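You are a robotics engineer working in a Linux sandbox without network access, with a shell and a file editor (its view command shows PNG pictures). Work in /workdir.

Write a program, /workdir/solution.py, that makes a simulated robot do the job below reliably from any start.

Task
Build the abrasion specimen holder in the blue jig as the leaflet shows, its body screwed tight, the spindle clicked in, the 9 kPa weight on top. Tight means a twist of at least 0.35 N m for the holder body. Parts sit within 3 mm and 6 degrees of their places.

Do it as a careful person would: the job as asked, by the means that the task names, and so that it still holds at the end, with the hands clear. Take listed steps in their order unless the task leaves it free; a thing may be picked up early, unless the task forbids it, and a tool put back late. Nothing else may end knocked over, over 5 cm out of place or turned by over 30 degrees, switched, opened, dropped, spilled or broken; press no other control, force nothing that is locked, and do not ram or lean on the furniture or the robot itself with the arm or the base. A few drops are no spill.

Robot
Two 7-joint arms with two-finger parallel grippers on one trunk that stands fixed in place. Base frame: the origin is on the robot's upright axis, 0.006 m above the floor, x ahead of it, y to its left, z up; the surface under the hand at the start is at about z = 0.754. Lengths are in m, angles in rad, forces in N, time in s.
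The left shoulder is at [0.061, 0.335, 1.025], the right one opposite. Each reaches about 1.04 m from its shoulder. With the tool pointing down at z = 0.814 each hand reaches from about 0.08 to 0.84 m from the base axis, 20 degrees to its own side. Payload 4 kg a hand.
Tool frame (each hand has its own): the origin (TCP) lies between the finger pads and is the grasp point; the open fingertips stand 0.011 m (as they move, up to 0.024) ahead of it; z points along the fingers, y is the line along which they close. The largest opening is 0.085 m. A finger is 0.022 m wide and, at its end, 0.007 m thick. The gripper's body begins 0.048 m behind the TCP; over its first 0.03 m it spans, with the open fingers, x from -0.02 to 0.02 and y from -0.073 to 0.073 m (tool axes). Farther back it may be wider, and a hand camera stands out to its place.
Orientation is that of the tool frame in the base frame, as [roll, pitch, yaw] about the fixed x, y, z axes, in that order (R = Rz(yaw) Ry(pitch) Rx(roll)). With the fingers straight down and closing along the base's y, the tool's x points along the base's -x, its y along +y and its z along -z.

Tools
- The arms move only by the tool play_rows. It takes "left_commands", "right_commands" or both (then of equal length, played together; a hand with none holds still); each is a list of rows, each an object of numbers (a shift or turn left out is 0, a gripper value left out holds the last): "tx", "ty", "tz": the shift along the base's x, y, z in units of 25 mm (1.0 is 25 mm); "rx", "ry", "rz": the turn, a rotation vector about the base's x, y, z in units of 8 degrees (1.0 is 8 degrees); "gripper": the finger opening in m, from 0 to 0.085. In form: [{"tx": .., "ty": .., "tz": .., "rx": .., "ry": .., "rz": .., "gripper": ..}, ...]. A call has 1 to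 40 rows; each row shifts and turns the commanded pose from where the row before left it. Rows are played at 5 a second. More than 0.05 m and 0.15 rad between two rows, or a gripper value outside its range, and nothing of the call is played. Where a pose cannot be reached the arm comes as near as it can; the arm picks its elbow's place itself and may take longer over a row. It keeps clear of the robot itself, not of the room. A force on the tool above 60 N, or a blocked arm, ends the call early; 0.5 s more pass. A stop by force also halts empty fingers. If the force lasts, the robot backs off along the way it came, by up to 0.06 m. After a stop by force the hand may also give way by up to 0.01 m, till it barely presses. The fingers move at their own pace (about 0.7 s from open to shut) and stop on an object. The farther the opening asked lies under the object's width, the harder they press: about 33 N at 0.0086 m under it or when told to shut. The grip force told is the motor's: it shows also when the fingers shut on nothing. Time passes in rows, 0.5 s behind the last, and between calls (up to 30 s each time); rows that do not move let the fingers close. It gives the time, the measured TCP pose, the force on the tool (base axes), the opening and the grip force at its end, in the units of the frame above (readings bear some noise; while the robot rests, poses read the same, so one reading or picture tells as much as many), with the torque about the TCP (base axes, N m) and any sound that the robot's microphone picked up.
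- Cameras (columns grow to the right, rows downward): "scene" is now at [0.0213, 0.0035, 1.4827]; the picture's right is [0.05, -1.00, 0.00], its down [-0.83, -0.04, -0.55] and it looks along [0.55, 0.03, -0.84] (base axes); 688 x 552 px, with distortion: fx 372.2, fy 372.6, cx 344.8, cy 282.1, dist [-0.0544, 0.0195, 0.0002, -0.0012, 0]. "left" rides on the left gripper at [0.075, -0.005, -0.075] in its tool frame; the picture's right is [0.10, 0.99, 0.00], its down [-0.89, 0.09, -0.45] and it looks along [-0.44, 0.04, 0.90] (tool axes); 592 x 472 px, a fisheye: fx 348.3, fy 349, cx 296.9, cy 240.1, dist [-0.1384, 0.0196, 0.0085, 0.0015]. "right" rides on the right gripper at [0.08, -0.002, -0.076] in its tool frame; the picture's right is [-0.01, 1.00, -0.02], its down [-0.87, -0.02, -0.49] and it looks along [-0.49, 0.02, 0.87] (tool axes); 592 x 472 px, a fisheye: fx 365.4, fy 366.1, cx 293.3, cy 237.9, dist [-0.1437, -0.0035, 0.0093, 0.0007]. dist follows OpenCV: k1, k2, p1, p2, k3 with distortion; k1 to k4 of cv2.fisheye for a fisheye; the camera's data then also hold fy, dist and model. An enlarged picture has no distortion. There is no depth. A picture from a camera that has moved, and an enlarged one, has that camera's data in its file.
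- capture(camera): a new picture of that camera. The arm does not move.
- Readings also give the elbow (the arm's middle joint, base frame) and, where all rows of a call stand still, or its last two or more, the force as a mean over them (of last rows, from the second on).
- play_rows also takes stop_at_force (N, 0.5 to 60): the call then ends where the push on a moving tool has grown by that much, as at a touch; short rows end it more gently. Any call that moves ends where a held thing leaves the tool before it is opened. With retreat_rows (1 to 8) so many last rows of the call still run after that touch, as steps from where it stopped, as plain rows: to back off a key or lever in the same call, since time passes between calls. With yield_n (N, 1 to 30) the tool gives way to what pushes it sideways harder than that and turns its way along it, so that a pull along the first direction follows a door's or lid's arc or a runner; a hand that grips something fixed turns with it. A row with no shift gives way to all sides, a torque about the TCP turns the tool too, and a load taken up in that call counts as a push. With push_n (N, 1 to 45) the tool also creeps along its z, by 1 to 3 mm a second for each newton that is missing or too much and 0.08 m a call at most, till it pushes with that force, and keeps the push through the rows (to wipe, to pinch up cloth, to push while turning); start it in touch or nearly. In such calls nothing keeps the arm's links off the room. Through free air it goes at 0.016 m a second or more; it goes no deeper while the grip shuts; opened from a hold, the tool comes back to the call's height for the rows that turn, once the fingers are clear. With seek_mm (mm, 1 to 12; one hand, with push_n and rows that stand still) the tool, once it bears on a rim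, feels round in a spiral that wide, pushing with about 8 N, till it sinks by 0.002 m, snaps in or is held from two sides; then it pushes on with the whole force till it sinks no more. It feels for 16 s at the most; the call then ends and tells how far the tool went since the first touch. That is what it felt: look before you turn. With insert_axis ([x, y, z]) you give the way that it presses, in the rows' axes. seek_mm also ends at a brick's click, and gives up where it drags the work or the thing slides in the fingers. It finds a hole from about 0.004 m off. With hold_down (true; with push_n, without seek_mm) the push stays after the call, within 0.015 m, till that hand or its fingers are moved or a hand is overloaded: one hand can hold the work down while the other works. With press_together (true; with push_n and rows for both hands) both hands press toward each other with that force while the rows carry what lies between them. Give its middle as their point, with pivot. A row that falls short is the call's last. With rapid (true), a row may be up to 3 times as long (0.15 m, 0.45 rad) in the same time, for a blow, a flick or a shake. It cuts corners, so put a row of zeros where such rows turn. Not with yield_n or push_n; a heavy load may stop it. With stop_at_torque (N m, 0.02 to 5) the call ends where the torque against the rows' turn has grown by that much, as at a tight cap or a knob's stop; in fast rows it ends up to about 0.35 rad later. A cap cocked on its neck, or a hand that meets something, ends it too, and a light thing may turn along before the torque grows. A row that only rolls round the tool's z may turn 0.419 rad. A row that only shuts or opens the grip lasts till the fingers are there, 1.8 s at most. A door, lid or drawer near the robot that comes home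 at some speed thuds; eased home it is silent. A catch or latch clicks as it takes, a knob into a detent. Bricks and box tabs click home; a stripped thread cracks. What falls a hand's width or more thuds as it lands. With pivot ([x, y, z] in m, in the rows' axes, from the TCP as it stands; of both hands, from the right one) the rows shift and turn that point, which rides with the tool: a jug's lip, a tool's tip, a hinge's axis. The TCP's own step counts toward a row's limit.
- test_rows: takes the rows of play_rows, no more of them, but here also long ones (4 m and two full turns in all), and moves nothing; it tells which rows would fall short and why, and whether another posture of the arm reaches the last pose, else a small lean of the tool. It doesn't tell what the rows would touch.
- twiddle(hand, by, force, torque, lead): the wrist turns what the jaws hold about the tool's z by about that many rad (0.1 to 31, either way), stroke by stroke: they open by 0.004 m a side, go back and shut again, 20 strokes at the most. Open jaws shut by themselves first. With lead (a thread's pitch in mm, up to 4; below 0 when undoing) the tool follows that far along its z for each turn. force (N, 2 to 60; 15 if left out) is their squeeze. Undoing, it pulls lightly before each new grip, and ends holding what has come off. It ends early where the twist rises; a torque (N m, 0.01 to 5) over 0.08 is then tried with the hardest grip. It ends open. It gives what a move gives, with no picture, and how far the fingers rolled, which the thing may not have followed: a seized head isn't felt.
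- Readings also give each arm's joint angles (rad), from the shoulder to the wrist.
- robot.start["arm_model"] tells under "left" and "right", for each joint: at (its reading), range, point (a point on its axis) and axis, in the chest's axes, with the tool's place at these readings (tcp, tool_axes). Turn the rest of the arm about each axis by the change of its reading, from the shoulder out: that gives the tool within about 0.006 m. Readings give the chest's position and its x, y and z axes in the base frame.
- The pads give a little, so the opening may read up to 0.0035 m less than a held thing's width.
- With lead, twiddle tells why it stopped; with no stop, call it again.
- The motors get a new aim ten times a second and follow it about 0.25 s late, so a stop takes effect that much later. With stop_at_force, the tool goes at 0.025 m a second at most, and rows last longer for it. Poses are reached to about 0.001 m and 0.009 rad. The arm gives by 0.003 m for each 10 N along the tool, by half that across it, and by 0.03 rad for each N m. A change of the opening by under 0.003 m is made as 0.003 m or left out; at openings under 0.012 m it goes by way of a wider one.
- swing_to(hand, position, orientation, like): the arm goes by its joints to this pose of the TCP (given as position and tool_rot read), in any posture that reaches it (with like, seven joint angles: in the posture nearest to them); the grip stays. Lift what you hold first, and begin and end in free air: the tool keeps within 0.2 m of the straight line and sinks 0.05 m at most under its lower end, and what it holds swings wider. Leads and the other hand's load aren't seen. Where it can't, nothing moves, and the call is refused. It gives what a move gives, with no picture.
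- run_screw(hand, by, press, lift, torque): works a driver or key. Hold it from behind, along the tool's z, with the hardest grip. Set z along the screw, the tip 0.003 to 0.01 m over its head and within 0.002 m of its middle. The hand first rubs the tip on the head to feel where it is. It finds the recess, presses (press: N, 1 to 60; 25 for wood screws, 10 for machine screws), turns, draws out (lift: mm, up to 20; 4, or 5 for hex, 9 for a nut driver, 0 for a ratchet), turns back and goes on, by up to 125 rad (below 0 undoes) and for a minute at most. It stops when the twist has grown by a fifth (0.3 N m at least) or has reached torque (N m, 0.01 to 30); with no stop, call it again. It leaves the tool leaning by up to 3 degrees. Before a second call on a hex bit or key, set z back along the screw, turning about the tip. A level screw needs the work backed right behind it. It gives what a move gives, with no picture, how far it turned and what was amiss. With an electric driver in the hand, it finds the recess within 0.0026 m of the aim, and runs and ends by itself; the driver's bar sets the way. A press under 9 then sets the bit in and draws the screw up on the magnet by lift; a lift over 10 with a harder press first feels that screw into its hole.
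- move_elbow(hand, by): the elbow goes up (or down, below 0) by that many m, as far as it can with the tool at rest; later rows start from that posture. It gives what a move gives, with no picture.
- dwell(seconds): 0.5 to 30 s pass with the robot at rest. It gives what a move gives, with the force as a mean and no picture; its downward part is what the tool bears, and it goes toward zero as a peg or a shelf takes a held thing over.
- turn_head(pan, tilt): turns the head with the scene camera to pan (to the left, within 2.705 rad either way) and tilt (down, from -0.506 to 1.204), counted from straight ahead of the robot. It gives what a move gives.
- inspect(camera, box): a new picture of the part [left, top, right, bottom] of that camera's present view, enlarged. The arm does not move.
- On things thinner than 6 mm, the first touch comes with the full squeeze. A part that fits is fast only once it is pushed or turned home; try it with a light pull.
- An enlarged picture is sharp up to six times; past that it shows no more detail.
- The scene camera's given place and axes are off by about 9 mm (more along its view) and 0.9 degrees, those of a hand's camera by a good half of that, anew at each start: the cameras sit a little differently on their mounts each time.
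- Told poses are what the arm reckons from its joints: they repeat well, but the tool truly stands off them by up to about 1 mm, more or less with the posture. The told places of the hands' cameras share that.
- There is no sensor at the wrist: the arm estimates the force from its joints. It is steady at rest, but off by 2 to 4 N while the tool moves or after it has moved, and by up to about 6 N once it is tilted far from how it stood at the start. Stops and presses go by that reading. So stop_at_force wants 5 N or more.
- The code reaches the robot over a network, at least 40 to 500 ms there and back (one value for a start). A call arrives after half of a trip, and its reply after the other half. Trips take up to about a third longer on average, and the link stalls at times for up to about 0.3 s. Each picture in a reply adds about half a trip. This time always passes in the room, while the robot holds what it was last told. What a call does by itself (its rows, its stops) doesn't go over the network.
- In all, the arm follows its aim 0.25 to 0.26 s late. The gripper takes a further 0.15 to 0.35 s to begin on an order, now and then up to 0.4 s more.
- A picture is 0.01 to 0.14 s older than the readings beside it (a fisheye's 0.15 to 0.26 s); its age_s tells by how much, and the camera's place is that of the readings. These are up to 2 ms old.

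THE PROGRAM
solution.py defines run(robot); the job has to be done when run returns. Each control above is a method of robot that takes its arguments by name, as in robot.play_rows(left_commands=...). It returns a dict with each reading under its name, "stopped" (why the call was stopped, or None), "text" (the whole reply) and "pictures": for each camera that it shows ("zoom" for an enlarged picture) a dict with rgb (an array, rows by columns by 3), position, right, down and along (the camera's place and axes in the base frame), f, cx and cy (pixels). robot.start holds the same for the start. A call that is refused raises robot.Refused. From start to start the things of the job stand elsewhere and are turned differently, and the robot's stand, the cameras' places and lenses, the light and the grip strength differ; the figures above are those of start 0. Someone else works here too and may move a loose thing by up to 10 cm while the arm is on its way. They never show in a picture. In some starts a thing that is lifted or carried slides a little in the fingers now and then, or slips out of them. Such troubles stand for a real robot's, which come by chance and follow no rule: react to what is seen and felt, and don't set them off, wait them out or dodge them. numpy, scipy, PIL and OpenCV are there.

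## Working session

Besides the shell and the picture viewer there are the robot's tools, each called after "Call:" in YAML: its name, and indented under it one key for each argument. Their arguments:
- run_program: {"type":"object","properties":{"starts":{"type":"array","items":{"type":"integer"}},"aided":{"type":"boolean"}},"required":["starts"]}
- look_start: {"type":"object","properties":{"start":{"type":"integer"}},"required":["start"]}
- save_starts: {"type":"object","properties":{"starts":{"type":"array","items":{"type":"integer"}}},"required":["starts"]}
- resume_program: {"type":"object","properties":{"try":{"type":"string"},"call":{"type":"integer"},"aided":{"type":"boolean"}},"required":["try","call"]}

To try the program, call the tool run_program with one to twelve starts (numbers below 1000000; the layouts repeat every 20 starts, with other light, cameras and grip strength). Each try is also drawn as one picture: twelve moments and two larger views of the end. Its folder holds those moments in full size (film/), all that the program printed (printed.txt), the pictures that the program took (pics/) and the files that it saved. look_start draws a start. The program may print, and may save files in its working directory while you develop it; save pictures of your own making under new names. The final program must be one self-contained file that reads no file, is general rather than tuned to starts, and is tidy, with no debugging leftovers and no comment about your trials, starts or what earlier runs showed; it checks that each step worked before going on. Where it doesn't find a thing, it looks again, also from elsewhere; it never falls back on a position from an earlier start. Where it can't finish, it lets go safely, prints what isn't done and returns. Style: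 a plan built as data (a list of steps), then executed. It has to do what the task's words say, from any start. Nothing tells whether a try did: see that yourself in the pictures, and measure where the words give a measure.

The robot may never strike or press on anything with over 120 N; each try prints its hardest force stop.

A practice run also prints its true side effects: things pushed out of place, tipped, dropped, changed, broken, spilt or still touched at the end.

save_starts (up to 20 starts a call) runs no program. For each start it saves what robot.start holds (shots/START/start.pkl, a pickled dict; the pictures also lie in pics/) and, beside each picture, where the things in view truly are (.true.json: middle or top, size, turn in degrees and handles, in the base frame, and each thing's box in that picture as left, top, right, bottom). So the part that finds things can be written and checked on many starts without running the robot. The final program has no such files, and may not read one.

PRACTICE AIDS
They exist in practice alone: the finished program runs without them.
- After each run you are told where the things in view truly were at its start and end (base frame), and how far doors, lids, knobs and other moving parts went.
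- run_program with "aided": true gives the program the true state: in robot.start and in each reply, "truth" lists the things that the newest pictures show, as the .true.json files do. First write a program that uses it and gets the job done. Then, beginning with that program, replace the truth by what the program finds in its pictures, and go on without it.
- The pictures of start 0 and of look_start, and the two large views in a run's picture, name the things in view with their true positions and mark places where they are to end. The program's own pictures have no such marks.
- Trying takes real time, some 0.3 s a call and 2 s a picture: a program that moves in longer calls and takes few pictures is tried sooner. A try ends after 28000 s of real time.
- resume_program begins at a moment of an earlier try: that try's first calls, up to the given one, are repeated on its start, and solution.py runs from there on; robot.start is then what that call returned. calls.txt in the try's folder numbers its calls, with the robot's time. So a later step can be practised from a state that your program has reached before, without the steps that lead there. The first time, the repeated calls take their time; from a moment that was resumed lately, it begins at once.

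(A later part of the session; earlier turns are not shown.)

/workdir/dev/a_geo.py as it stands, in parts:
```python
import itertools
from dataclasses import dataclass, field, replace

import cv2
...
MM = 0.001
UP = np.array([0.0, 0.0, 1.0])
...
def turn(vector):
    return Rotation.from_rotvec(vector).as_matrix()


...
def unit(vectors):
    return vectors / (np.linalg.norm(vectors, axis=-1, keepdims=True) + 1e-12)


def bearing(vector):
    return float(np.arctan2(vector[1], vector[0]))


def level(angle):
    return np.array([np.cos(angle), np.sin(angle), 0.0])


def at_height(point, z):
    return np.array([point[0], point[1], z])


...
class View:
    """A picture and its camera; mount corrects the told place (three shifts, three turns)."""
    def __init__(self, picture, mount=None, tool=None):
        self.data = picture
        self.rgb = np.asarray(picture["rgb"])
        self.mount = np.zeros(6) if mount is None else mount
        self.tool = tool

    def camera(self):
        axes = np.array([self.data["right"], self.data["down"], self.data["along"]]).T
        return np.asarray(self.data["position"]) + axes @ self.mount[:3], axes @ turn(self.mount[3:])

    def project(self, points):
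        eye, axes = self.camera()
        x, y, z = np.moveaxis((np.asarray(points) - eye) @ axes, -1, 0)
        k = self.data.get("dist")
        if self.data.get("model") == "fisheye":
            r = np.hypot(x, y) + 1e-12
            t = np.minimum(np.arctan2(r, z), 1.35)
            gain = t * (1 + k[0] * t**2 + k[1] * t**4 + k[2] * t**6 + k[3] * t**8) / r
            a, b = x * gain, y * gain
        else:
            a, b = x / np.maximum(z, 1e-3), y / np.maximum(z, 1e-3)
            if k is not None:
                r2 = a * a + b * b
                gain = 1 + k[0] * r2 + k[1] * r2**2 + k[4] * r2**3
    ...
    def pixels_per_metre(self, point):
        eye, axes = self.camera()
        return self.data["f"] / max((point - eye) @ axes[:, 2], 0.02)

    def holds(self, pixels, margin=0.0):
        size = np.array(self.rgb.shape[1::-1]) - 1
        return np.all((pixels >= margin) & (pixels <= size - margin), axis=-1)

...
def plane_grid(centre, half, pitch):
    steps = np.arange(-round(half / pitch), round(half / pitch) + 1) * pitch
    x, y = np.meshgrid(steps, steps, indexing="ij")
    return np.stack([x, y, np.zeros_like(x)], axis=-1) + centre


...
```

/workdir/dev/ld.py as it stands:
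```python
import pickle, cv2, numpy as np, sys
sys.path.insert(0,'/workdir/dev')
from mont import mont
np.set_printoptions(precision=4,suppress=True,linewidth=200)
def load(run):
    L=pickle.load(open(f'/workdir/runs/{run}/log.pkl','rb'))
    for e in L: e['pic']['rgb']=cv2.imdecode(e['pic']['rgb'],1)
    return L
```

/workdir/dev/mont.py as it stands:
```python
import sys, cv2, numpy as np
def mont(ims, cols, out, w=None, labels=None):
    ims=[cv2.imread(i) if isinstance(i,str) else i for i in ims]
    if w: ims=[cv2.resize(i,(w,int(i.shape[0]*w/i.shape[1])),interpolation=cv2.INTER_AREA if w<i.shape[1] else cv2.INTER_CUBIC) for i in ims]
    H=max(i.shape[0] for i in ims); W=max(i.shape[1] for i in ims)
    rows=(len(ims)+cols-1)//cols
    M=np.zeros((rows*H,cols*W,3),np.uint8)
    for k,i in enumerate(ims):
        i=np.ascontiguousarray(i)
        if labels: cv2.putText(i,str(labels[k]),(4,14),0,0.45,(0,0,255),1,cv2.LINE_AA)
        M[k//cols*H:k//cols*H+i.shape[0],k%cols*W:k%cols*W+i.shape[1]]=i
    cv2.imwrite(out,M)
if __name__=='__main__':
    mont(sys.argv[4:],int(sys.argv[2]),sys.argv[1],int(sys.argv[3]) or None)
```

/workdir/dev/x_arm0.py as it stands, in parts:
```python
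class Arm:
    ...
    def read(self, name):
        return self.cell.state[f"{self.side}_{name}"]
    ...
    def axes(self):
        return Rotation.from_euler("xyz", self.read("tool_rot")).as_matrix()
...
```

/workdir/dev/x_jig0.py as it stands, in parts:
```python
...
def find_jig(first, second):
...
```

View /workdir/tmp/a.png

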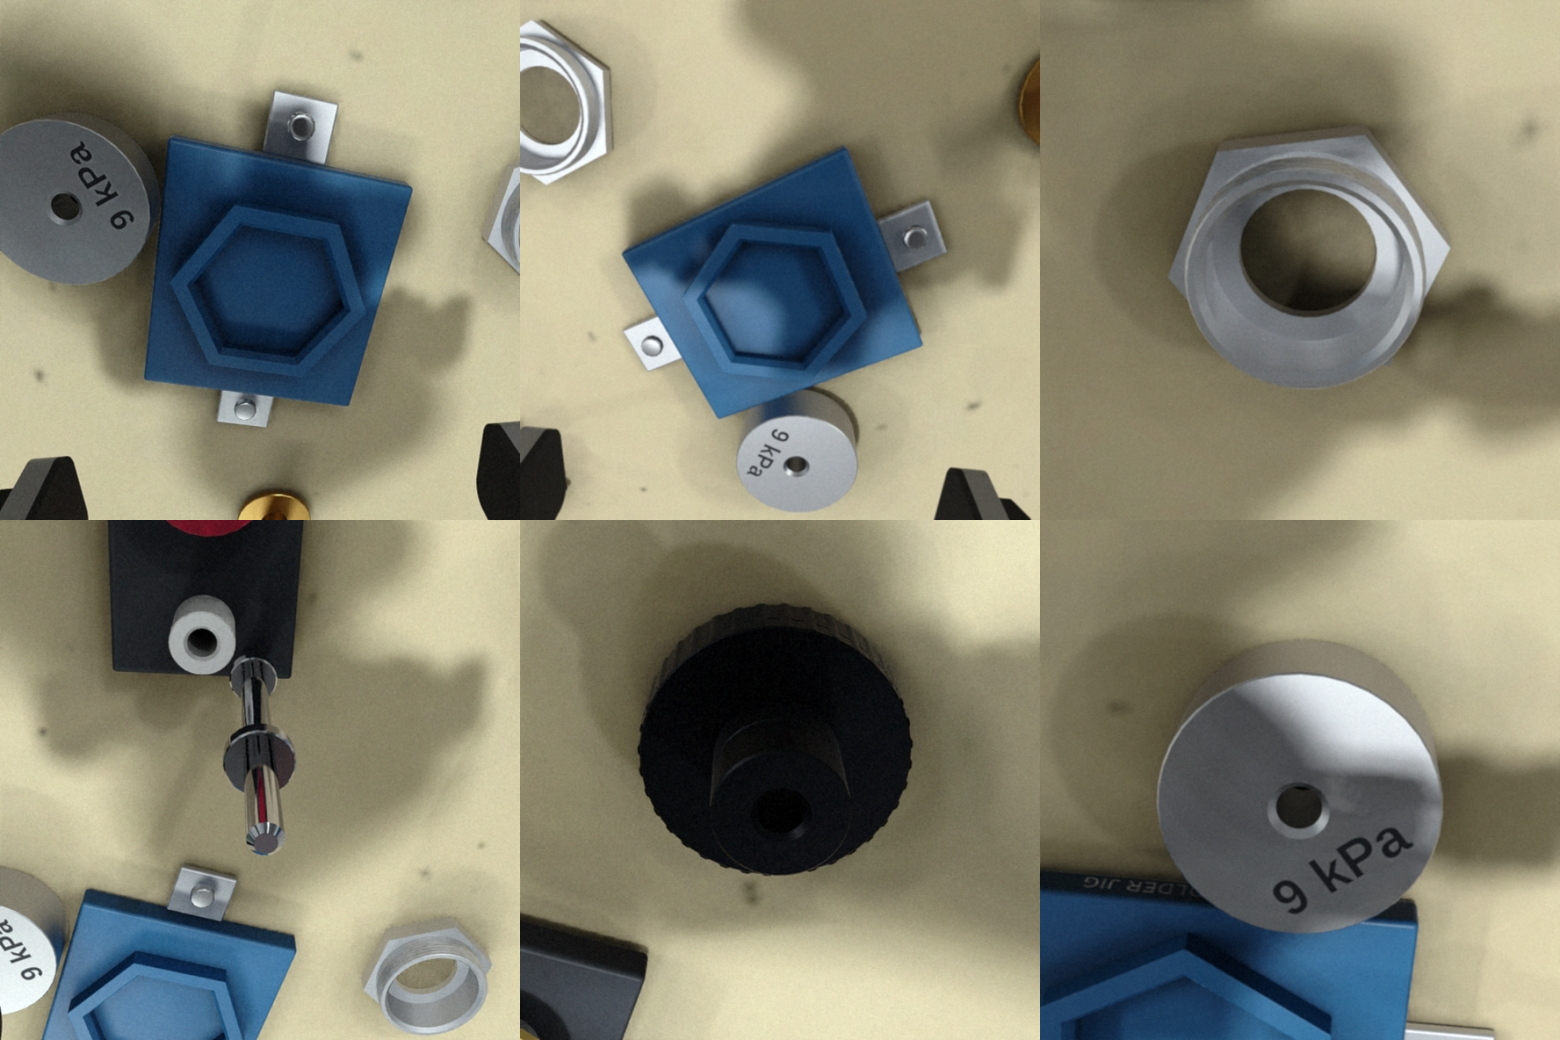

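```bash
cd /workdir; cat > dev/b_model.py <<'EOF'
# ---------------------------------------------------------------- shapes (nominal sizes in mm)

@dataclass(frozen=True)
class Slab:
    """A round or many-sided layer of a part, with an optional bore and chamfers at its top."""
    outer: float
    low: float
    high: float
    inner: float = 0.0
    bevel: float = 0.0
    lead_in: float = 0.0
    sides: int = 0
    aspect: float = 1.0

    def contains(self, points):
        x, y, z = np.moveaxis(points, -1, 0)
        if self.sides:
            angles = np.arange(self.sides // 2) * 2 * np.pi / self.sides
            r = np.max([abs(x * np.cos(a) + y / self.aspect * np.sin(a)) for a in angles], axis=0)
        else:
            r = np.hypot(x, y)
        depth = self.high - z
        inside = (z > self.low) & (depth > 0) & (r < self.outer - 0.15 - np.maximum(self.bevel - depth, 0))
        return inside & (r > self.inner + 0.15 + np.maximum(self.lead_in - depth, 0)) if self.inner else inside

    def loops(self):
        loops = [(self.outer, self.low), (self.outer, self.high - self.bevel), (self.outer - self.bevel, self.high)]
        if self.inner:
            loops += [(self.inner, self.low), (self.inner, self.high - self.lead_in),
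                      (self.inner + self.lead_in, self.high)]
        return sorted(set(loops))

    def loop_points(self, radius, z):
        if not self.sides:
            angles = np.linspace(0, 2 * np.pi, int(24 + 2 * radius), endpoint=False)
            outward = np.c_[np.cos(angles), np.sin(angles), 0 * angles]
            return radius * outward + z * UP, np.cross(UP, outward)
        angles = np.repeat(np.arange(self.sides), 16) * 2 * np.pi / self.sides
        outward = np.c_[np.cos(angles), np.sin(angles), 0 * angles]
        along = np.cross(UP, outward)
        shares = np.tile(np.linspace(-0.9, 0.9, 16), self.sides)[:, None] * np.tan(np.pi / self.sides)
        return radius * (outward + shares * along) * [1, self.aspect, 1] + z * UP, along

    def edges(self, eye):
        """Points and directions along the rims, and along the flanks as they show from the eye."""
        edges = [self.loop_points(*loop) for loop in self.loops()]
        distance = np.hypot(eye[0], eye[1])
        if not self.sides and self.high - self.low > 5 and distance > 1.2 * self.outer:
            heights = np.arange(self.low + 1, self.high - self.bevel - 0.5, 1.5)[:, None] * UP
            for side in (-1, 1):
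                flank = self.outer * level(bearing(eye) + side * np.arccos(self.outer / distance))
                edges.append((flank + heights, np.tile(UP, (len(heights), 1))))
        return edges


@dataclass(frozen=True)
class Shape:
    name: str
    colour: str
    slabs: tuple

    @property
    def height(self):
        return max(slab.high for slab in self.slabs)

    @property
    def radius(self):
        return max(slab.outer / (np.cos(np.pi / slab.sides) if slab.sides else 1) for slab in self.slabs)


JIG = Shape("jig", "blue", (Slab(50, 0, 10, sides=4, aspect=0.9), Slab(31, 10, 15, inner=26, sides=6)))
RING = Shape("clamp ring", "grey", (Slab(25, 0, 7, inner=14.3, sides=6), Slab(22, 7, 17.5, inner=19.6, lead_in=1.5)))
CLOTH = Shape("cloth specimen", "red", (Slab(19, 0, 1.5),))
FOAM = Shape("foam disc", "yellow", (Slab(19, 0, 3),))
INSERT = Shape("brass insert", "brass", (Slab(18.8, 0, 3), Slab(7, 3, 26, bevel=1)))
BODY = Shape("holder body", "black", (Slab(28, 0, 16), Slab(12, 16, 39, inner=4.3, lead_in=1)))
SPINDLE = Shape("spindle", "grey", (Slab(4, 0, 12), Slab(7, 12, 15), Slab(4, 15, 69), Slab(9, 69, 72), Slab(4, 72, 100, bevel=2)))
WEIGHT = Shape("9 kPa weight", "grey", (Slab(28, 0, 21, inner=4.6, lead_in=1.5),))


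@dataclass(frozen=True, eq=False)
class Thing:
    """A shape at a place: the middle of its foot, its axes, and its scale in width and in height."""
    shape: Shape
    foot: np.ndarray
    axes: np.ndarray
    wide: float
    tall: float
    match: float = 0.0

    @property
    def scale(self):
        return MM * np.array([self.wide, self.wide, self.tall])

    @property
    def radius(self):
        return self.shape.radius * self.wide * MM

    @property
    def tilt(self):
        return float(np.arccos(np.clip(self.axes[2, 2], -1, 1)))

    @property
    def yaw(self):
        return bearing(self.axes[:, 0])

    @property
    def middle(self):
        return self.on_axis(self.shape.height / 2)

    @property
    def top(self):
        return self.on_axis(self.shape.height)

    def on_axis(self, height):
        return self.to_base(UP * height)

    def to_base(self, points):
        return self.foot + (points * self.scale) @ self.axes.T

    def to_own(self, points):
        return (points - self.foot) @ self.axes / self.scale

    def contains(self, points):
        own = self.to_own(points)
        return np.any([slab.contains(own) for slab in self.shape.slabs], axis=0)

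    def changed(self, by):
        """Shifted (three numbers), turned (three) and rescaled (two)."""
        return replace(self, foot=self.foot + by[:3], axes=turn(by[3:6]) @ self.axes,
                       wide=self.wide + by[6], tall=self.tall + by[7])

    def hull(self):
        return self.to_base(np.vstack([s.loop_points(s.outer, z)[0] for s in self.shape.slabs for z in (s.low, s.high)]))

    def seen_edges(self, view, hiders=()):
        """The edge points in sight (own frame), their pixels, and the directions across them in the picture."""
        eye = view.camera()[0]
        edges = [edge for slab in self.shape.slabs for edge in slab.edges(self.to_own(eye))]
        own, along = (np.vstack(column) for column in zip(*edges))
        points = self.to_base(own)
        pixels = view.project(points)
        sight = points[:, None] + unit(eye - points)[:, None] * SIGHT_STEPS[:, None]
        seen = view.holds(pixels, 4)
        for body in (self, *hiders, *([view.tool] if view.tool else [])):
            seen &= ~body.contains(sight).any(axis=1)
        across = unit(view.project(self.to_base(own + 0.1 * along)) - pixels)[:, ::-1] * [1, -1]
        return own[seen], pixels[seen], across[seen]


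SIGHT_STEPS = np.r_[np.arange(0.5, 10, 0.7), np.arange(10, 130, 2.5)] * MM


# ---------------------------------------------------------------- fitting shapes to pictures

def nearest_edges(view, pixels, across, reach):
    """For each pixel, the offset across to the likeliest edge in the picture, and how distinct that is."""
    steps = np.arange(-np.ceil(reach) - 2, np.ceil(reach) + 3)
    beside = np.linspace(-3, 3, 5)[:, None] * (across[:, ::-1] * [-1, 1])[:, None, None]
    grid = (pixels[:, None, None] + steps[:, None, None] * across[:, None, None] + beside).astype(np.float32)
    strips = cv2.remap(view.tones, grid.reshape(len(pixels), -1, 2), None, cv2.INTER_LINEAR,
                       borderMode=cv2.BORDER_REPLICATE)
    profile = strips.reshape(*grid.shape[:3], 3).mean(axis=2)
    slope = np.linalg.norm(profile[:, 2:] - profile[:, :-2], axis=-1) / 2
    before, here, after = slope[:, :-2], slope[:, 1:-1], slope[:, 2:]
    distinct = ((here >= before) & (here > after)) * here**2 / (here**2 + view.grain**2)
    best = np.arange(len(pixels)), np.argmax(distinct * here**0.25 * np.exp(-(steps[2:-2] / reach)**2), axis=1)
    bend = np.minimum(before[best] - 2 * here[best] + after[best], -1e-9)
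    return steps[2:-2][best[1]] + np.clip(0.5 * (before[best] - after[best]) / bend, -1, 1), distinct[best]


def fit(guess, views, leeway, hiders=(), reaches=(2.5, 1.6, 1.0, 0.7, 0.5, 0.4), mount_leeway=np.zeros(6)):
    """Fit a thing to the edges in the views.

    The columns of leeway are the changes (see Thing.changed) that count as one standard deviation.
    With mount_leeway, the camera mount that the views share is corrected too, in place.
    """
    own_count = leeway.shape[1]
    shared = own_count + 6
    mount = views[0].mount
    first_mount = mount.copy()
    state = np.zeros(shared + 2 * len(views))
    thing, match = guess, 0.0
    for reach in reaches:
        slopes, misses, weights = [], [], []
        for index, view in enumerate(views):
            own, pixels, across = thing.seen_edges(view, hiders)
            if len(own) < 10:
                return replace(guess, match=0.0)
            gain = view.pixels_per_metre(thing.middle) * MM
            slack = slice(shared + 2 * index, shared + 2 * index + 2)
            offsets, distinct = nearest_edges(view, pixels + state[slack] * VIEW_SLACK * gain, across,
                                              max(reach * gain, 1.5))
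            moved = [view.project(thing.changed(0.01 * change).to_base(own)) for change in leeway.T]
            moved += [View(view.data, view.mount + 0.01 * change).project(thing.to_base(own))
                      for change in np.diag(mount_leeway)]
            slope = np.zeros((len(own), len(state)))
            slope[:, :shared] = np.sum((np.array(moved) - pixels) * across, axis=-1).T / (0.01 * gain)
            slope[:, slack] = across * VIEW_SLACK
            slopes.append(slope)
            misses.append(offsets / gain)
            weights.append(distinct)
        slope, miss, distinct = np.vstack(slopes), np.concatenate(misses), np.concatenate(weights)
        step = np.zeros(len(state))
        for _ in range(4):
            weight = distinct / (1 + ((miss - slope @ step) / (0.35 * reach))**2) / max(reach, 0.5)**2
            step = np.linalg.solve(slope.T * weight @ slope + np.eye(len(state)), slope.T @ (weight * miss) - state)
        state += step
        thing = guess.changed(leeway @ state[:own_count])
        mount[:] = first_mount + mount_leeway * state[own_count:shared]
        match = float(np.mean(distinct * np.exp(-((miss - slope @ step) / (0.8 * reach))**2)))
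    return replace(thing, match=match)


VIEW_SLACK = 0.25


def leeway(aside=0.0, up=0.0, tilt=0.0, yaw=0.0, wide=0.0, tall=0.0):
    return np.diag([aside * MM, aside * MM, up * MM, tilt, tilt, yaw, wide, tall])


def edge_evidence(view, pixels, across, blur):
    """How well edges show at these pixels in these directions, from 0 to 1; averaged over the last axis."""
    field = view.edge_field(blur)
    index = np.rint(pixels).astype(int)
    found = field[np.clip(index[..., 1], 0, field.shape[0] - 1), np.clip(index[..., 0], 0, field.shape[1] - 1)]
    wanted = (across[..., 0] + 1j * across[..., 1])**2
    return np.mean((found * np.conj(wanted)).real * view.holds(pixels), axis=-1)


def slide(guess, view, reach, hiders=(), yaws=(0.0,), pitch=0.8 * MM):
    """The guess, shifted level (and turned by one of the yaws) to where its edges show best."""
    shifts = plane_grid(np.zeros(3), reach, pitch).reshape(-1, 3)
    blur = max(1, round(0.5 * pitch * view.pixels_per_metre(guess.middle)))
    tries = []
    for yaw in yaws:
        thing = replace(guess, axes=turn(UP * yaw) @ guess.axes)
        own, _, across = thing.seen_edges(view, hiders)
        if len(own) >= 10:
            stride = max(1, len(own) // 150)
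            pixels = view.project(thing.to_base(own[::stride]) + shifts[:, None])
            scores = edge_evidence(view, pixels, across[::stride], blur)
            tries.append(replace(thing, foot=thing.foot + shifts[scores.argmax()], match=float(scores.max())))
    return max(tries, key=lambda t: t.match, default=replace(guess, match=0.0))


EOF
python3 - <<'EOF'
s=open('/workdir/dev/a_geo.py').read()
s=s.replace("from dataclasses import dataclass, field, replace\n","from dataclasses import dataclass, replace\nfrom functools import cached_property\n")
s=s.replace("""        self.tool = tool
""","""        self.tool = tool
        self.edge_fields = {}

    @cached_property
    def tones(self):
        return np.log(cv2.GaussianBlur(self.rgb.astype(np.float32), (0, 0), 0.9) + 30)

    @cached_property
    def grain(self):
        return max(2.0 * float(np.median(np.linalg.norm(np.gradient(self.tones, axis=0), axis=-1))), 0.008)

    def edge_field(self, blur):
        \"\"\"Per pixel a complex number: its size tells how distinct an edge is, its angle twice the edge's normal.\"\"\"
        if blur not in self.edge_fields:
            down, right = np.gradient(cv2.GaussianBlur(self.tones, (0, 0), blur * 0.8), axis=(0, 1))
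            doubled = np.sum((right + 1j * down)**2, axis=-1)
            self.edge_fields[blur] = doubled / (abs(doubled) + (1.5 * self.grain)**2 / blur)
        return self.edge_fields[blur]
""")
open('/workdir/dev/a_geo.py','w').write(s)
EOF
cat >> dev/ld.py <<'EOF'
def draw(view,things,hiders=(),k=1,gamma=1.0):
    im=(255*(view.rgb[...,::-1]/255.)**gamma).astype(np.uint8)
    im=cv2.resize(im,None,fx=k,fy=k,interpolation=cv2.INTER_CUBIC)
    for t in things:
        for p in t.seen_edges(view,hiders)[1]:
            cv2.circle(im,tuple(int(x) for x in np.rint(((p+0.5)*k-0.5)*16)),12,(0,255,0),-1,cv2.LINE_AA,4)
    return im
def truth(s):
    import json
    T={}
    for c in ['scene','right','left']:
        for t in json.load(open(f'/workdir/shots/{s%20}/pics/000_{c}.true.json'))['things']: T[t['name']]=t
    return T
def analyse(pairs,reach=0.7,hiders=()):
    """per-loop (dr,dz) residuals; pairs of (thing, view)"""
    acc={}
    for t,v in pairs:
        t=fit(t,[v],leeway(aside=0.3),hiders,reaches=(0.7,0.5))
        own,px,ac=t.seen_edges(v,hiders); g=v.pixels_per_metre(t.middle)*MM
        off,w=nearest_edges(v,px,ac,max(reach*g,1.5))
        sh=np.zeros(2)
        for _ in range(5):
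            ww=w/(1+((off-ac@sh)/g/0.2)**2); sh=np.linalg.lstsq(ac*ww[:,None],off*ww,rcond=None)[0]
        off=off-ac@sh
        for sl in t.shape.slabs:
            for r,z in sl.loops():
                P=sl.loop_points(r,z)[0]
                m=np.min(np.linalg.norm(own[:,None]-P,axis=-1),axis=1)<1e-6
                o=own[m]
                if not len(o): continue
                jr=np.sum((v.project(t.to_base(o*[1+0.1/r,1+0.1/r,1]))-px[m])*ac[m],-1)*10/g
                jz=np.sum((v.project(t.to_base(o+UP*0.1))-px[m])*ac[m],-1)*10/g
                acc.setdefault((r,z),[]).append(np.c_[jr,jz,off[m]/g,w[m]])
    for k,a in acc.items():
        a=np.vstack(a); x=np.zeros(2)
        for _ in range(8):
            w=a[:,3]/(1+((a[:,2]-a[:,:2]@x)/0.15)**2)
            x=np.linalg.solve(a[:,:2].T*w@a[:,:2]+0.05*np.eye(2),a[:,:2].T@(w*a[:,2]))
        print('   loop',k,'-> r %.2f z %.2f'%(k[0]+x[0],k[1]+x[1]),'n',len(a),'q %.2f'%w.mean())
EOF
cat > tmp/t1.py <<'EOF'
for f in ('a_geo','b_model','x_jig0','ld'): exec(open(f'/workdir/dev/{f}.py').read())
def calib(s,verbose=True):
    L=load(f'005_start{s}'); T=truth(s); tz=T['clamp ring']['foot_top_z'][0]
    V={e['cam']:View(e['pic']) for e in L if e['tag']=='survey'}
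    f=sorted(find_jig(V['scene'],V['right'])+find_jig(V['scene'],V['left']),key=lambda f:f[0])
    g=Thing(JIG,f[0][1]-UP*0.008,turn(UP*f[0][2][0][4]),f[0][2][0][1]/0.1,1.0)
    res={}
    for side in ('left','right'):
        m=np.zeros(6); vs=[View(e['pic'],m) for e in L if e['tag']=='jig' and e['cam']==side]
        t=fit(g,vs,leeway(20,20,0,0.1,0.1,0.08),reaches=(20,14,10,7,5,3.5,2.5,1.6,1,0.7,0.5,0.5),mount_leeway=np.r_[[0.006]*3,[0.01]*3])
        if verbose: print(s,side,t.foot,tz,t.yaw,t.wide,t.tall,t.match,m*1000,T['disc stand']['size'][0]/0.16,T['holder spindle']['size'][2]/0.1)
        res[side]=(t,m,vs)
    return L,T,res
if __name__=='__main__':
    ims=[]
    for s in (8,1):
        L,T,res=calib(s)
        for t,m,vs in res.values(): ims+=[draw(v,[t]) for v in vs[:3]]
    mont(ims,4,'/workdir/tmp/a.png',400)
EOF
time python3 tmp/t1.py
```

```text
8 left [ 0.4695 -0.1263  0.7898] 0.792 1.4091779969268796 0.9782664839829566 0.9088670711947762 0.4525787443259498 [-4.7441  4.5376  3.011   1.9768  8.6226  3.2518] 0.975 0.97
8 right [ 0.47   -0.1254  0.7861] 0.792 1.4076824557262382 0.9667377934471115 0.8950216339155553 0.47677479058472716 [-2.4383  0.2229 -0.521  11.6125  1.8175  6.0521] 0.975 0.97
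1 left [ 0.4926 -0.095   0.6907] 0.69 1.379050207600892 0.9543279207249901 0.9211839514066082 0.45605630536495084 [-0.1549  4.0116  2.725   1.1162  4.8199 -5.3871] 0.9625 1.0499999999999998
1 right [ 0.4926 -0.0947  0.6832] 0.69 1.3796625987411018 0.9482104175220111 0.9655425605742666 0.4055742280916172 [ 1.4789  0.179   0.1269  7.8362 -6.569   1.2966] 0.9625 1.0499999999999998
real	0m3.405s
user	0m5.207s
sys	0m0.279s
```

View /workdir/tmp/a.png

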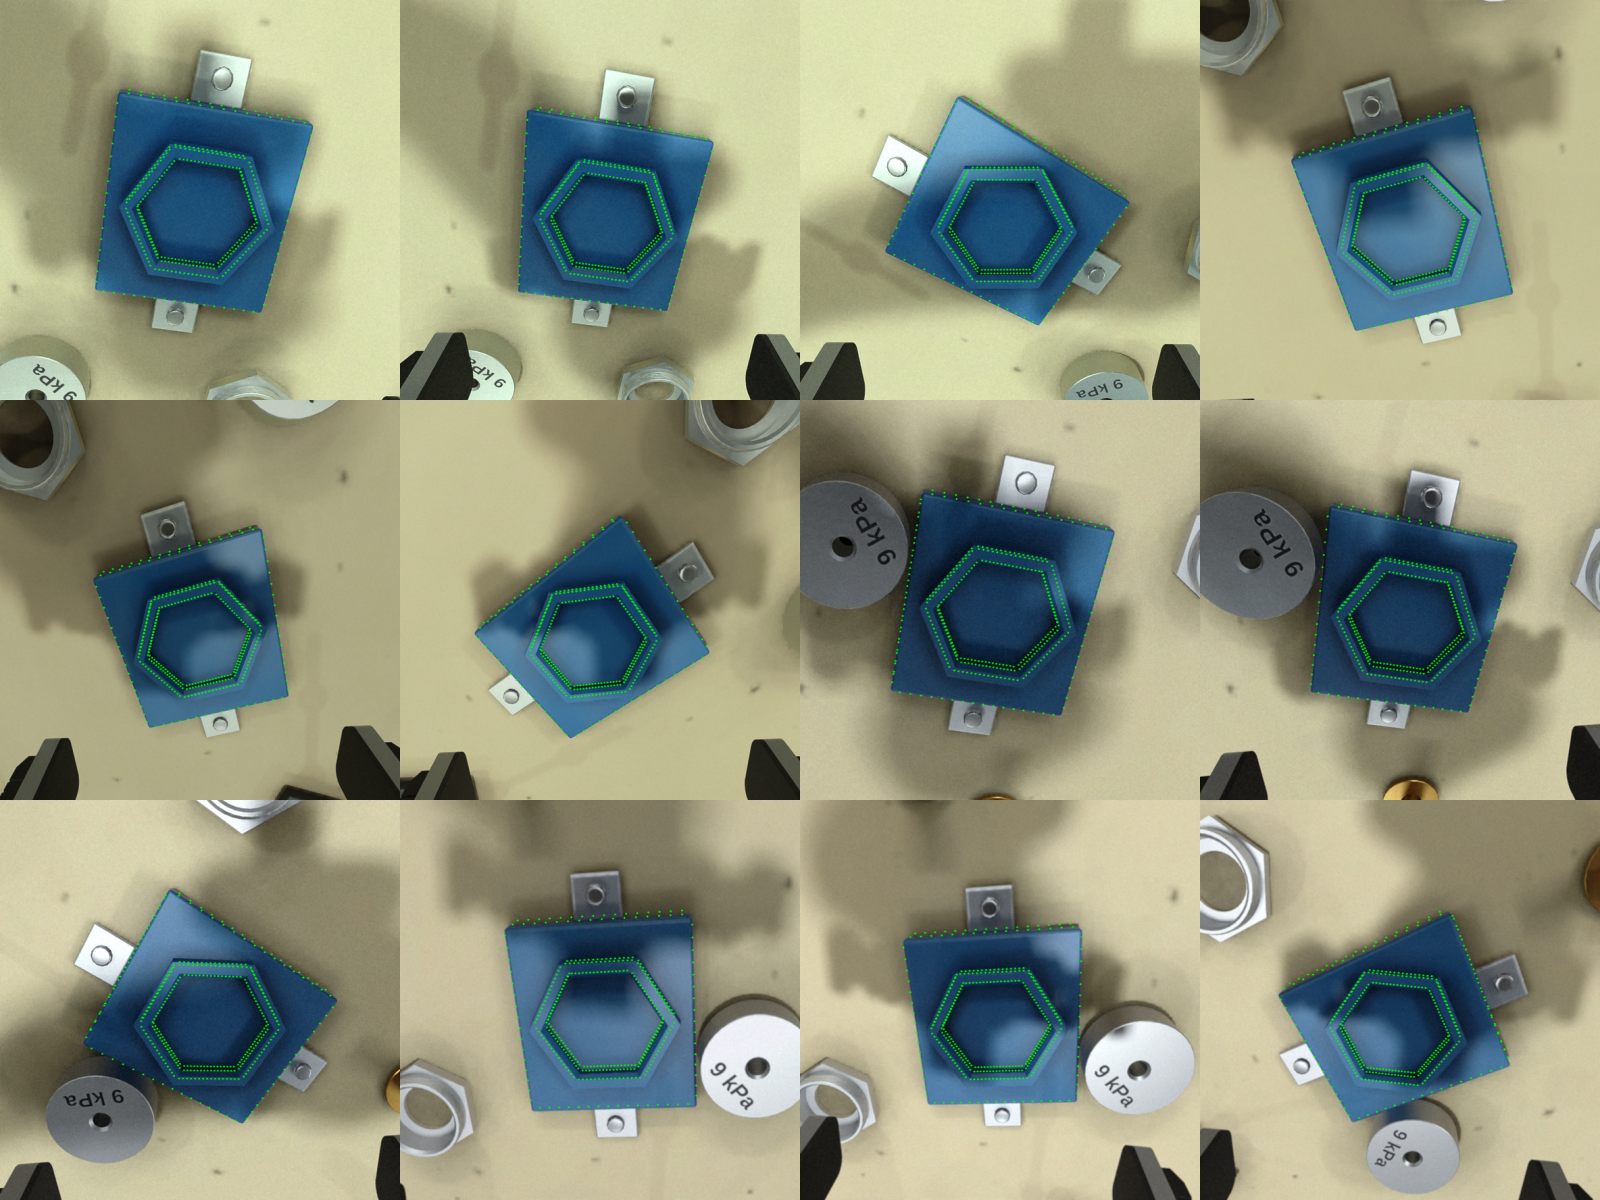

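```bash
cd /workdir; cat > tmp/t2.py <<'EOF'
__name__='x'; exec(open('/workdir/tmp/t1.py').read())
JIG = Shape("jig", "blue", (Slab(50, 0, 8, sides=4, aspect=0.9), Slab(32.5, 8, 14, inner=27, sides=6)))
ims=[]
for s in (8,1):
    L,T,res=calib(s)
    analyse([(t,v) for t,m,vs in res.values() for v in vs],1.0)
    if s==8:
        t,m,vs=res['right']
        v=View(pickle.load(open('/workdir/runs/003_start8/jig_z.pkl','rb'))[0],m)
        t2=fit(t,[v],leeway(2,5),reaches=(5,3,2,1,0.6)); print(t2.foot)
        ims+=[draw(v,[t2],k=2.6,gamma=0.7)[450:900], cv2.resize(v.rgb[...,::-1],None,fx=2.6,fy=2.6)[450:900]]
        v=View(pickle.load(open('/workdir/runs/002_start8/jig_z.pkl','rb'))[0],m)
        t2=fit(t,[v],leeway(2,0))
        ims+=[np.hstack([draw(v,[t2],k=4,gamma=0.7)[1060:1800,790:1560],draw(v,[],k=4,gamma=0.7)[1060:1800,790:1559]])]
cv2.imwrite('/workdir/tmp/a.png',np.vstack([ims[0],ims[2]]))
EOF
time python3 tmp/t2.py
```

```text
8 left [ 0.4696 -0.126   0.7932] 0.792 1.4105125646597754 0.9916282825112823 1.0180296078337245 0.6416319624812963 [-3.703   2.3247  2.9579 -5.8033  6.1916  0.1601] 0.975 0.97
8 right [ 0.4702 -0.1255  0.7885] 0.792 1.4092662570693286 0.9831967958742939 1.01842486721048 0.6404996495913097 [-2.8234 -1.6917 -0.9745  4.1961  3.1499  6.1045] 0.975 0.97
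   loop (50, 0) -> r 50.08 z 1.91 n 192 q 0.20
   loop (50, 8.0) -> r 49.68 z 9.01 n 768 q 0.17
   loop (27, 8) -> r 27.29 z 7.23 n 731 q 0.35
   loop (27, 14.0) -> r 27.09 z 14.16 n 1152 q 0.86
   loop (32.5, 8) -> r 32.47 z 8.07 n 448 q 0.62
   loop (32.5, 14.0) -> r 32.45 z 13.85 n 1152 q 0.76
[ 0.4711 -0.1268  0.7901]
1 left [ 0.4926 -0.0948  0.6973] 0.69 1.3813455898377787 0.9680664534183718 1.0390408125551422 0.6171954305169084 [-1.2478  4.6337  0.0805 -1.3971  9.8237 -6.6246] 0.9625 1.0499999999999998
1 right [ 0.4924 -0.0944  0.6859] 0.69 1.3693172915820295 0.9657753841528286 1.0401649925819512 0.6442630922199005 [ 0.3871 -0.5169 -0.162   9.1503 -3.3486 13.8027] 0.9625 1.0499999999999998
   loop (50, 0) -> r 49.18 z -1.91 n 224 q 0.35
   loop (50, 8.0) -> r 49.72 z 8.59 n 768 q 0.16
   loop (27, 8) -> r 27.16 z 7.41 n 727 q 0.33
   loop (27, 14.0) -> r 27.06 z 14.17 n 1152 q 0.79
   loop (32.5, 8) -> r 32.54 z 8.06 n 445 q 0.54
   loop (32.5, 14.0) -> r 32.47 z 13.84 n 1152 q 0.72
real	0m5.154s
user	0m5.826s
sys	0m0.454s
```

View /workdir/tmp/a.png

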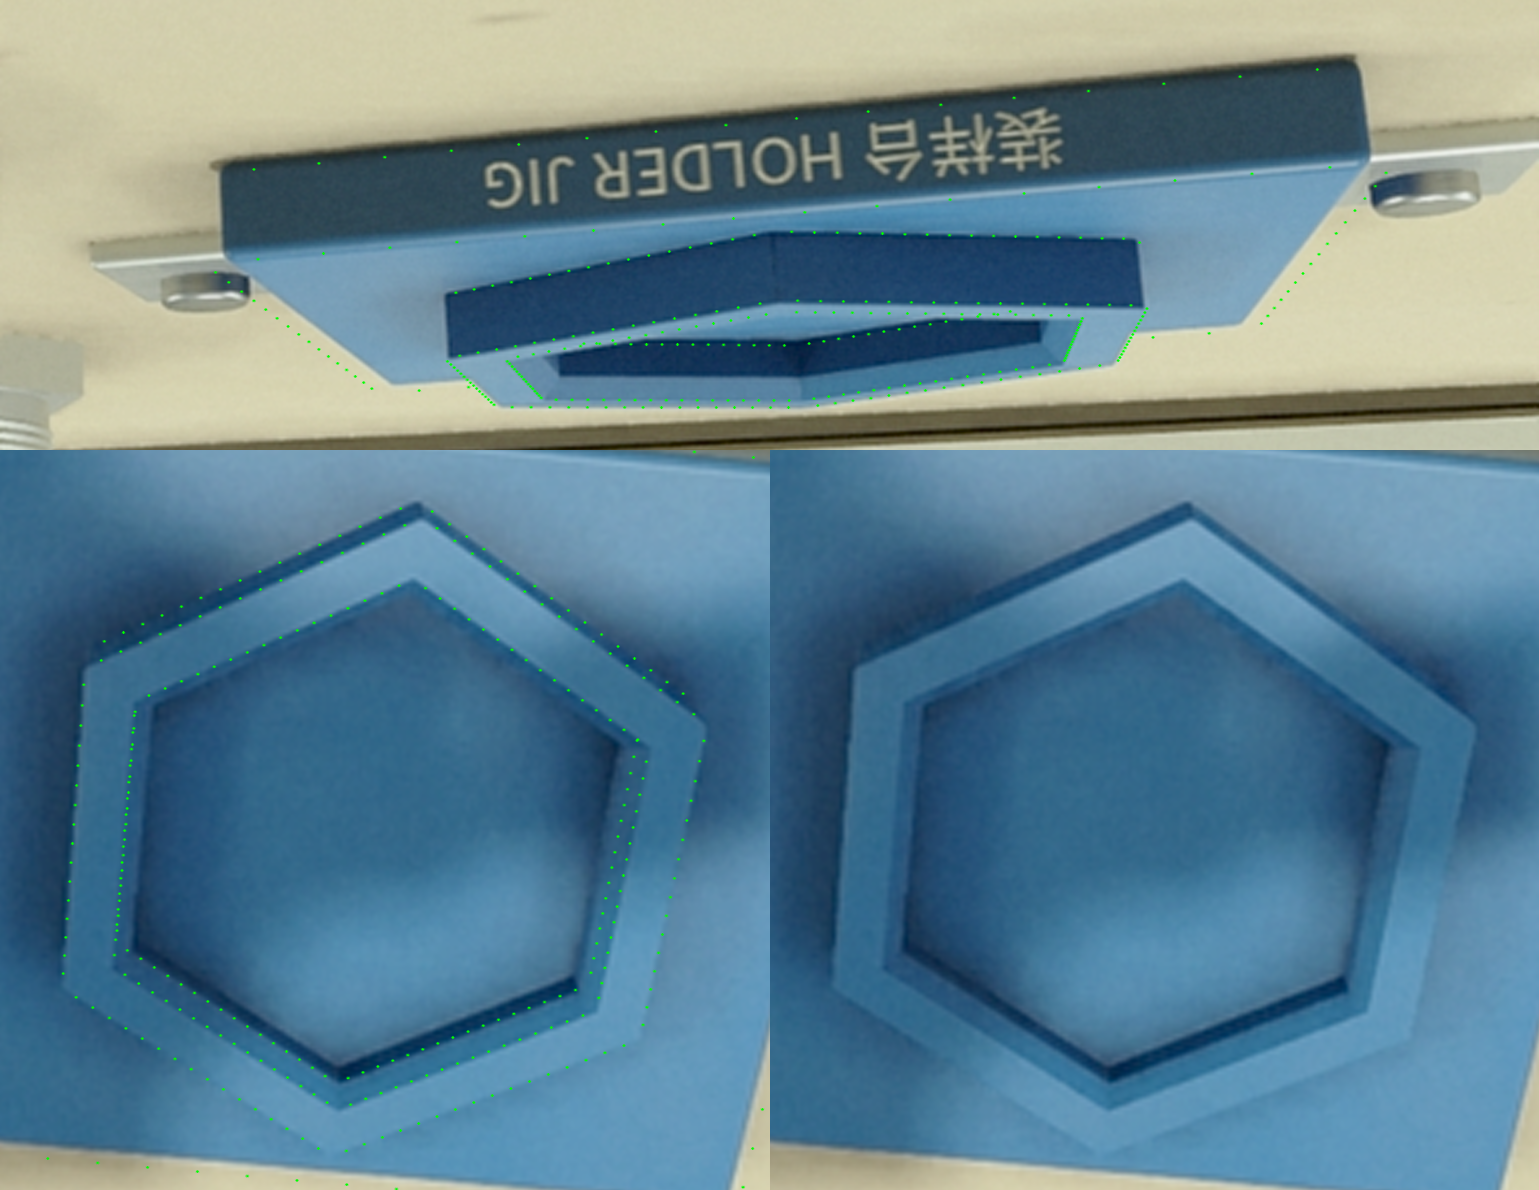

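```bash
cd /workdir; cat > tmp/t2.py <<'EOF'
__name__='x'; exec(open('/workdir/tmp/t1.py').read())
for a,b in ((49,44),(49,43.5),(49,44.5),(48.5,43.5)):
    JIG = Shape("jig", "blue", (Slab(a, 0, 8, sides=4, aspect=b/a), Slab(33, 8, 14, inner=25.5, lead_in=2,sides=6)))
    print(a,b)
    for s in (8,1):
        L,T,res=calib(s)
        if b==44: analyse([(t,v) for t,m,vs in res.values() for v in vs],0.7)
EOF
time python3 tmp/t2.py
```

```text
49 44
8 left [ 0.4696 -0.1259  0.7929] 0.792 1.4098510310733854 0.9776195481350628 1.038176871145477 0.7654920358431329 [-3.7558  2.2024  2.4243 -6.8062  6.3772  0.9782] 0.975 0.97
8 right [ 0.4703 -0.1254  0.7877] 0.792 1.4057496224086792 0.9748428340933604 1.0141625962346876 0.7930410880445223 [-2.9436 -2.4339 -1.757   1.807   3.1787  8.4176] 0.975 0.97
   loop (49, 0) -> r 49.44 z 3.05 n 192 q 0.57
   loop (49, 8.0) -> r 49.58 z 7.26 n 768 q 0.51
   loop (25.5, 8) -> r 25.52 z 7.80 n 736 q 0.58
   loop (25.5, 12) -> r 25.53 z 11.69 n 1152 q 0.70
   loop (27.5, 14) -> r 27.52 z 14.25 n 1152 q 0.91
   loop (33, 8) -> r 32.98 z 8.16 n 448 q 0.60
   loop (33, 14.0) -> r 32.96 z 13.94 n 1152 q 0.75
1 left [ 0.4927 -0.0948  0.695 ] 0.69 1.3823739352577324 0.9570926600050795 1.1243230088827263 0.7337419012708447 [ -1.2719   3.4784   0.294   -4.5438  10.1478 -10.5327] 0.9625 1.0499999999999998
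1 right [ 0.4924 -0.0944  0.6853] 0.69 1.3674249419119289 0.9543205356812807 1.0807313706573616 0.7437007534885877 [ 0.3719 -1.1446 -0.924   6.1725 -3.3372 14.6076] 0.9625 1.0499999999999998
   loop (49, 0) -> r 49.06 z 1.58 n 240 q 0.35
   loop (49, 8.0) -> r 49.36 z 7.49 n 768 q 0.51
   loop (25.5, 8) -> r 25.51 z 7.95 n 736 q 0.52
   loop (25.5, 12) -> r 25.52 z 11.70 n 1152 q 0.60
   loop (27.5, 14) -> r 27.49 z 14.23 n 1152 q 0.82
   loop (33, 8) -> r 33.04 z 8.35 n 433 q 0.50
   loop (33, 14.0) -> r 32.98 z 13.92 n 1152 q 0.70
49 43.5
8 left [ 0.4696 -0.1259  0.7927] 0.792 1.4086553050554331 0.9770003809698784 1.0492170791912119 0.7473739831031228 [-3.8433  2.3641  2.6236 -5.9517  6.6055  1.6308] 0.975 0.97
8 right [ 0.4702 -0.1254  0.7877] 0.792 1.4082274353654758 0.9747365122679945 1.0188685976930767 0.7638701534083142 [-2.9045 -2.3259 -1.7908  2.0684  3.2765  6.4911] 0.975 0.97
1 left [ 0.4927 -0.0948  0.6957] 0.69 1.3827372549792978 0.9558414922618916 1.095096501146834 0.7076298481674507 [-1.3077  3.7328  0.3277 -3.9436 10.1808 -8.5783] 0.9625 1.0499999999999998
1 right [ 0.4924 -0.0944  0.6853] 0.69 1.369407050804835 0.9545508183118647 1.0774098052757983 0.7186402781486613 [ 0.5209 -1.1537 -0.8648  6.1711 -3.9032 13.4702] 0.9625 1.0499999999999998
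49 44.5
8 left [ 0.4696 -0.1259  0.7923] 0.792 1.409665039490651 0.9781495940189051 1.0819679039834127 0.773019352137294 [-3.6687  2.1723  2.3307 -6.9351  6.0011  0.7432] 0.975 0.97
8 right [ 0.4702 -0.1254  0.7871] 0.792 1.4079601305835803 0.9742797101817523 1.0333731919802855 0.7890622872722484 [-2.9803 -2.5319 -1.4309  2.0318  3.6278  6.5268] 0.975 0.97
1 left [ 0.4927 -0.0948  0.6942] 0.69 1.3822768227314974 0.9579183553637456 1.1597594999771186 0.7351881377760097 [-1.203   3.4285  0.3179 -4.1877  9.7363 -9.2103] 0.9625 1.0499999999999998
1 right [ 0.4924 -0.0944  0.685 ] 0.69 1.3687843978494407 0.9530497241732425 1.111109710047048 0.7337576493908634 [ 0.3838 -0.9051 -0.8264  7.0664 -3.3551 13.7884] 0.9625 1.0499999999999998
48.5 43.5
8 left [ 0.4696 -0.126   0.7923] 0.792 1.409960964468179 0.9774209228684947 1.0414706300417123 0.7359177143110933 [-3.7597  2.3943  2.9058 -4.8696  6.1385  2.1067] 0.975 0.97
8 right [ 0.4702 -0.1254  0.7879] 0.792 1.408360096841806 0.9730326829626279 1.0014839542730034 0.7622766878571169 [-2.8103 -1.9098 -1.4311  4.2937  2.807   7.2917] 0.975 0.97
1 left [ 0.4927 -0.0947  0.6958] 0.69 1.383160031702451 0.9559072265603361 1.0823016949347473 0.6999920956685132 [-1.2475  3.9971  0.3535 -2.6151  9.9074 -8.3668] 0.9625 1.0499999999999998
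1 right [ 0.4924 -0.0944  0.6852] 0.69 1.3678200656451869 0.952798545280111 1.0558617847920044 0.7042332606542836 [ 0.4746 -0.81   -0.3842  8.4069 -3.6338 15.1074] 0.9625 1.0499999999999998
real	0m13.252s
user	0m22.126s
sys	0m0.358s
```

```bash
cd /workdir; sed -i 's/^JIG = .*/JIG = Shape("jig", "blue", (Slab(49.3, 0, 8, sides=4, aspect=0.898), Slab(33, 8, 14, inner=25.5, lead_in=2, sides=6)))/' dev/b_model.py
cat > tmp/t3.py <<'EOF'
__name__='x'; exec(open('/workdir/tmp/t1.py').read())
SH={'clamp ring':RING,'cloth specimen':CLOTH,'foam disc':FOAM,'brass insert':INSERT,'holder body':BODY,'holder spindle':SPINDLE,'thin loading weight':WEIGHT}
ims=[]
for s,sw,sz in ((8,0.975,0.972),):
    L,T,res=calib(s)
    for n,sh in SH.items():
        E=[e for e in L if e['tag']==n]; j,m,_=res[E[0]['cam']]
        dz=j.foot[2]-T['clamp ring']['foot_top_z'][0]
        vs=[View(e['pic'],m) for e in E]
        g=Thing(sh,at_height(T[n]['centre'],T[n]['foot_top_z'][0]+dz),turn(UP*np.radians(T[n]['yaw'])),sw,sz)
        t=fit(g,vs,leeway(3,0.1,0,0.1))
        print(n,t.foot-g.foot,t.match,t.yaw-g.yaw)
        cam='left' if n in('cloth specimen','foam disc','holder spindle','holder body') else 'right'
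        v=View(pickle.load(open('/workdir/runs/003_start8/%s_z.pkl'%n.replace(' ','_'),'rb'))[0],res[cam][1])
        t2=fit(t,[v],leeway(1,3),reaches=(4,3,2,1.5,1,0.7,0.5))
        analyse([(t,x) for x in vs]+[(t2,v)])
        if n not in('cloth specimen','foam disc'): ims+=[draw(vs[0],[t],gamma=0.6),draw(v,[t2],gamma=0.6)]
mont(ims,4,'/workdir/tmp/a.png',480)
EOF
time python3 tmp/t3.py
```

```text
8 left [ 0.4696 -0.126   0.7924] 0.792 1.4099822006429636 0.9800552097269642 1.0807092403487644 0.7838895393778759 [-3.6732  1.8035  1.8652 -8.9422  6.0181  0.904 ] 0.975 0.97
8 right [ 0.4702 -0.1254  0.7877] 0.792 1.4077386586827632 0.9747294931895714 1.0310571142567946 0.8112444519510953 [-2.9738 -2.6836 -1.9682  0.2917  3.4102  7.2496] 0.975 0.97
clamp ring [-0.0004 -0.0006 -0.0001] 0.5054548064733262 -0.011468362654179054
   loop (14.3, 0) -> r 14.06 z 0.35 n 107 q 0.33
   loop (14.3, 7.0) -> r 14.26 z 7.18 n 194 q 0.16
   loop (25, 0) -> r 24.88 z -0.06 n 128 q 0.71
   loop (25, 7.0) -> r 24.94 z 7.16 n 226 q 0.66
   loop (19.6, 7) -> r 19.42 z 7.18 n 71 q 0.17
   loop (19.6, 16.0) -> r 19.60 z 15.87 n 156 q 0.67
   loop (21.1, 17.5) -> r 21.10 z 17.38 n 198 q 0.70
   loop (22, 7) -> r 22.15 z 7.07 n 97 q 0.31
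   loop (22, 17.5) -> r 22.53 z 17.53 n 204 q 0.47
cloth specimen [ 0.     -0.0005  0.    ] 0.928948346327578 -0.00022209289972829893
   loop (19, 0) -> r 19.04 z 0.10 n 98 q 0.88
   loop (19, 1.5) -> r 19.00 z 1.48 n 186 q 0.79
foam disc [-0.0002 -0.0009 -0.    ] 0.9157445072942989 0.0005840252189228679
   loop (19, 0) -> r 18.99 z 0.15 n 91 q 0.91
   loop (19, 3.0) -> r 18.99 z 2.92 n 186 q 0.83
brass insert [ 0.0002 -0.0005 -0.    ] 0.5421711460851628 0.0012932209920786253
   loop (18.8, 0) -> r 18.65 z -0.20 n 90 q 0.40
   loop (18.8, 3.0) -> r 18.71 z 2.99 n 175 q 0.40
   loop (6, 26) -> r 6.02 z 26.04 n 108 q 0.54
   loop (7, 3) -> r 6.82 z 2.60 n 63 q 0.39
   loop (7, 25) -> r 6.93 z 24.85 n 98 q 0.41
holder body [-0.0003  0.     -0.    ] 0.5353073545201419 0.0023881266442845606
   loop (28, 0) -> r 27.86 z 0.26 n 107 q 0.54
   loop (28, 16.0) -> r 27.85 z 15.27 n 227 q 0.60
   loop (4.3, 38) -> r 4.31 z 37.74 n 82 q 0.65
   loop (5.3, 39) -> r 5.49 z 39.04 n 102 q 0.57
   loop (12, 16) -> r 11.96 z 15.90 n 75 q 0.34
   loop (12, 39.0) -> r 12.40 z 38.94 n 144 q 0.50
holder spindle [ 0.0002 -0.0001 -0.    ] 0.5197787700659533 -0.00011426092090793816
   loop (4, 0) -> r 3.73 z -0.73 n 42 q 0.24
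   loop (7, 12) -> r 7.09 z 12.13 n 63 q 0.37
   loop (7, 15.0) -> r 7.14 z 15.19 n 92 q 0.49
   loop (4, 15) -> r 3.94 z 14.82 n 56 q 0.37
   loop (9, 69) -> r 8.75 z 68.46 n 67 q 0.46
   loop (9, 72.0) -> r 9.02 z 72.29 n 107 q 0.17
   loop (2, 100) -> r 2.20 z 100.19 n 84 q 0.32
   loop (4, 72) -> r 4.00 z 71.66 n 56 q 0.31
   loop (4, 98) -> r 4.01 z 97.78 n 86 q 0.44
thin loading weight [-0.0006  0.0001 -0.0001] 0.5828202045362127 0.0019585840878737493
   loop (4.6, 0) -> r 4.69 z 0.01 n 13 q 0.54
   loop (4.6, 19.5) -> r 4.47 z 19.18 n 72 q 0.53
   loop (6.1, 21) -> r 5.99 z 20.92 n 108 q 0.56
   loop (28, 0) -> r 28.04 z 0.43 n 107 q 0.68
   loop (28, 21.0) -> r 27.78 z 20.92 n 240 q 0.37
real	0m3.593s
user	0m4.379s
sys	0m0.293s
```

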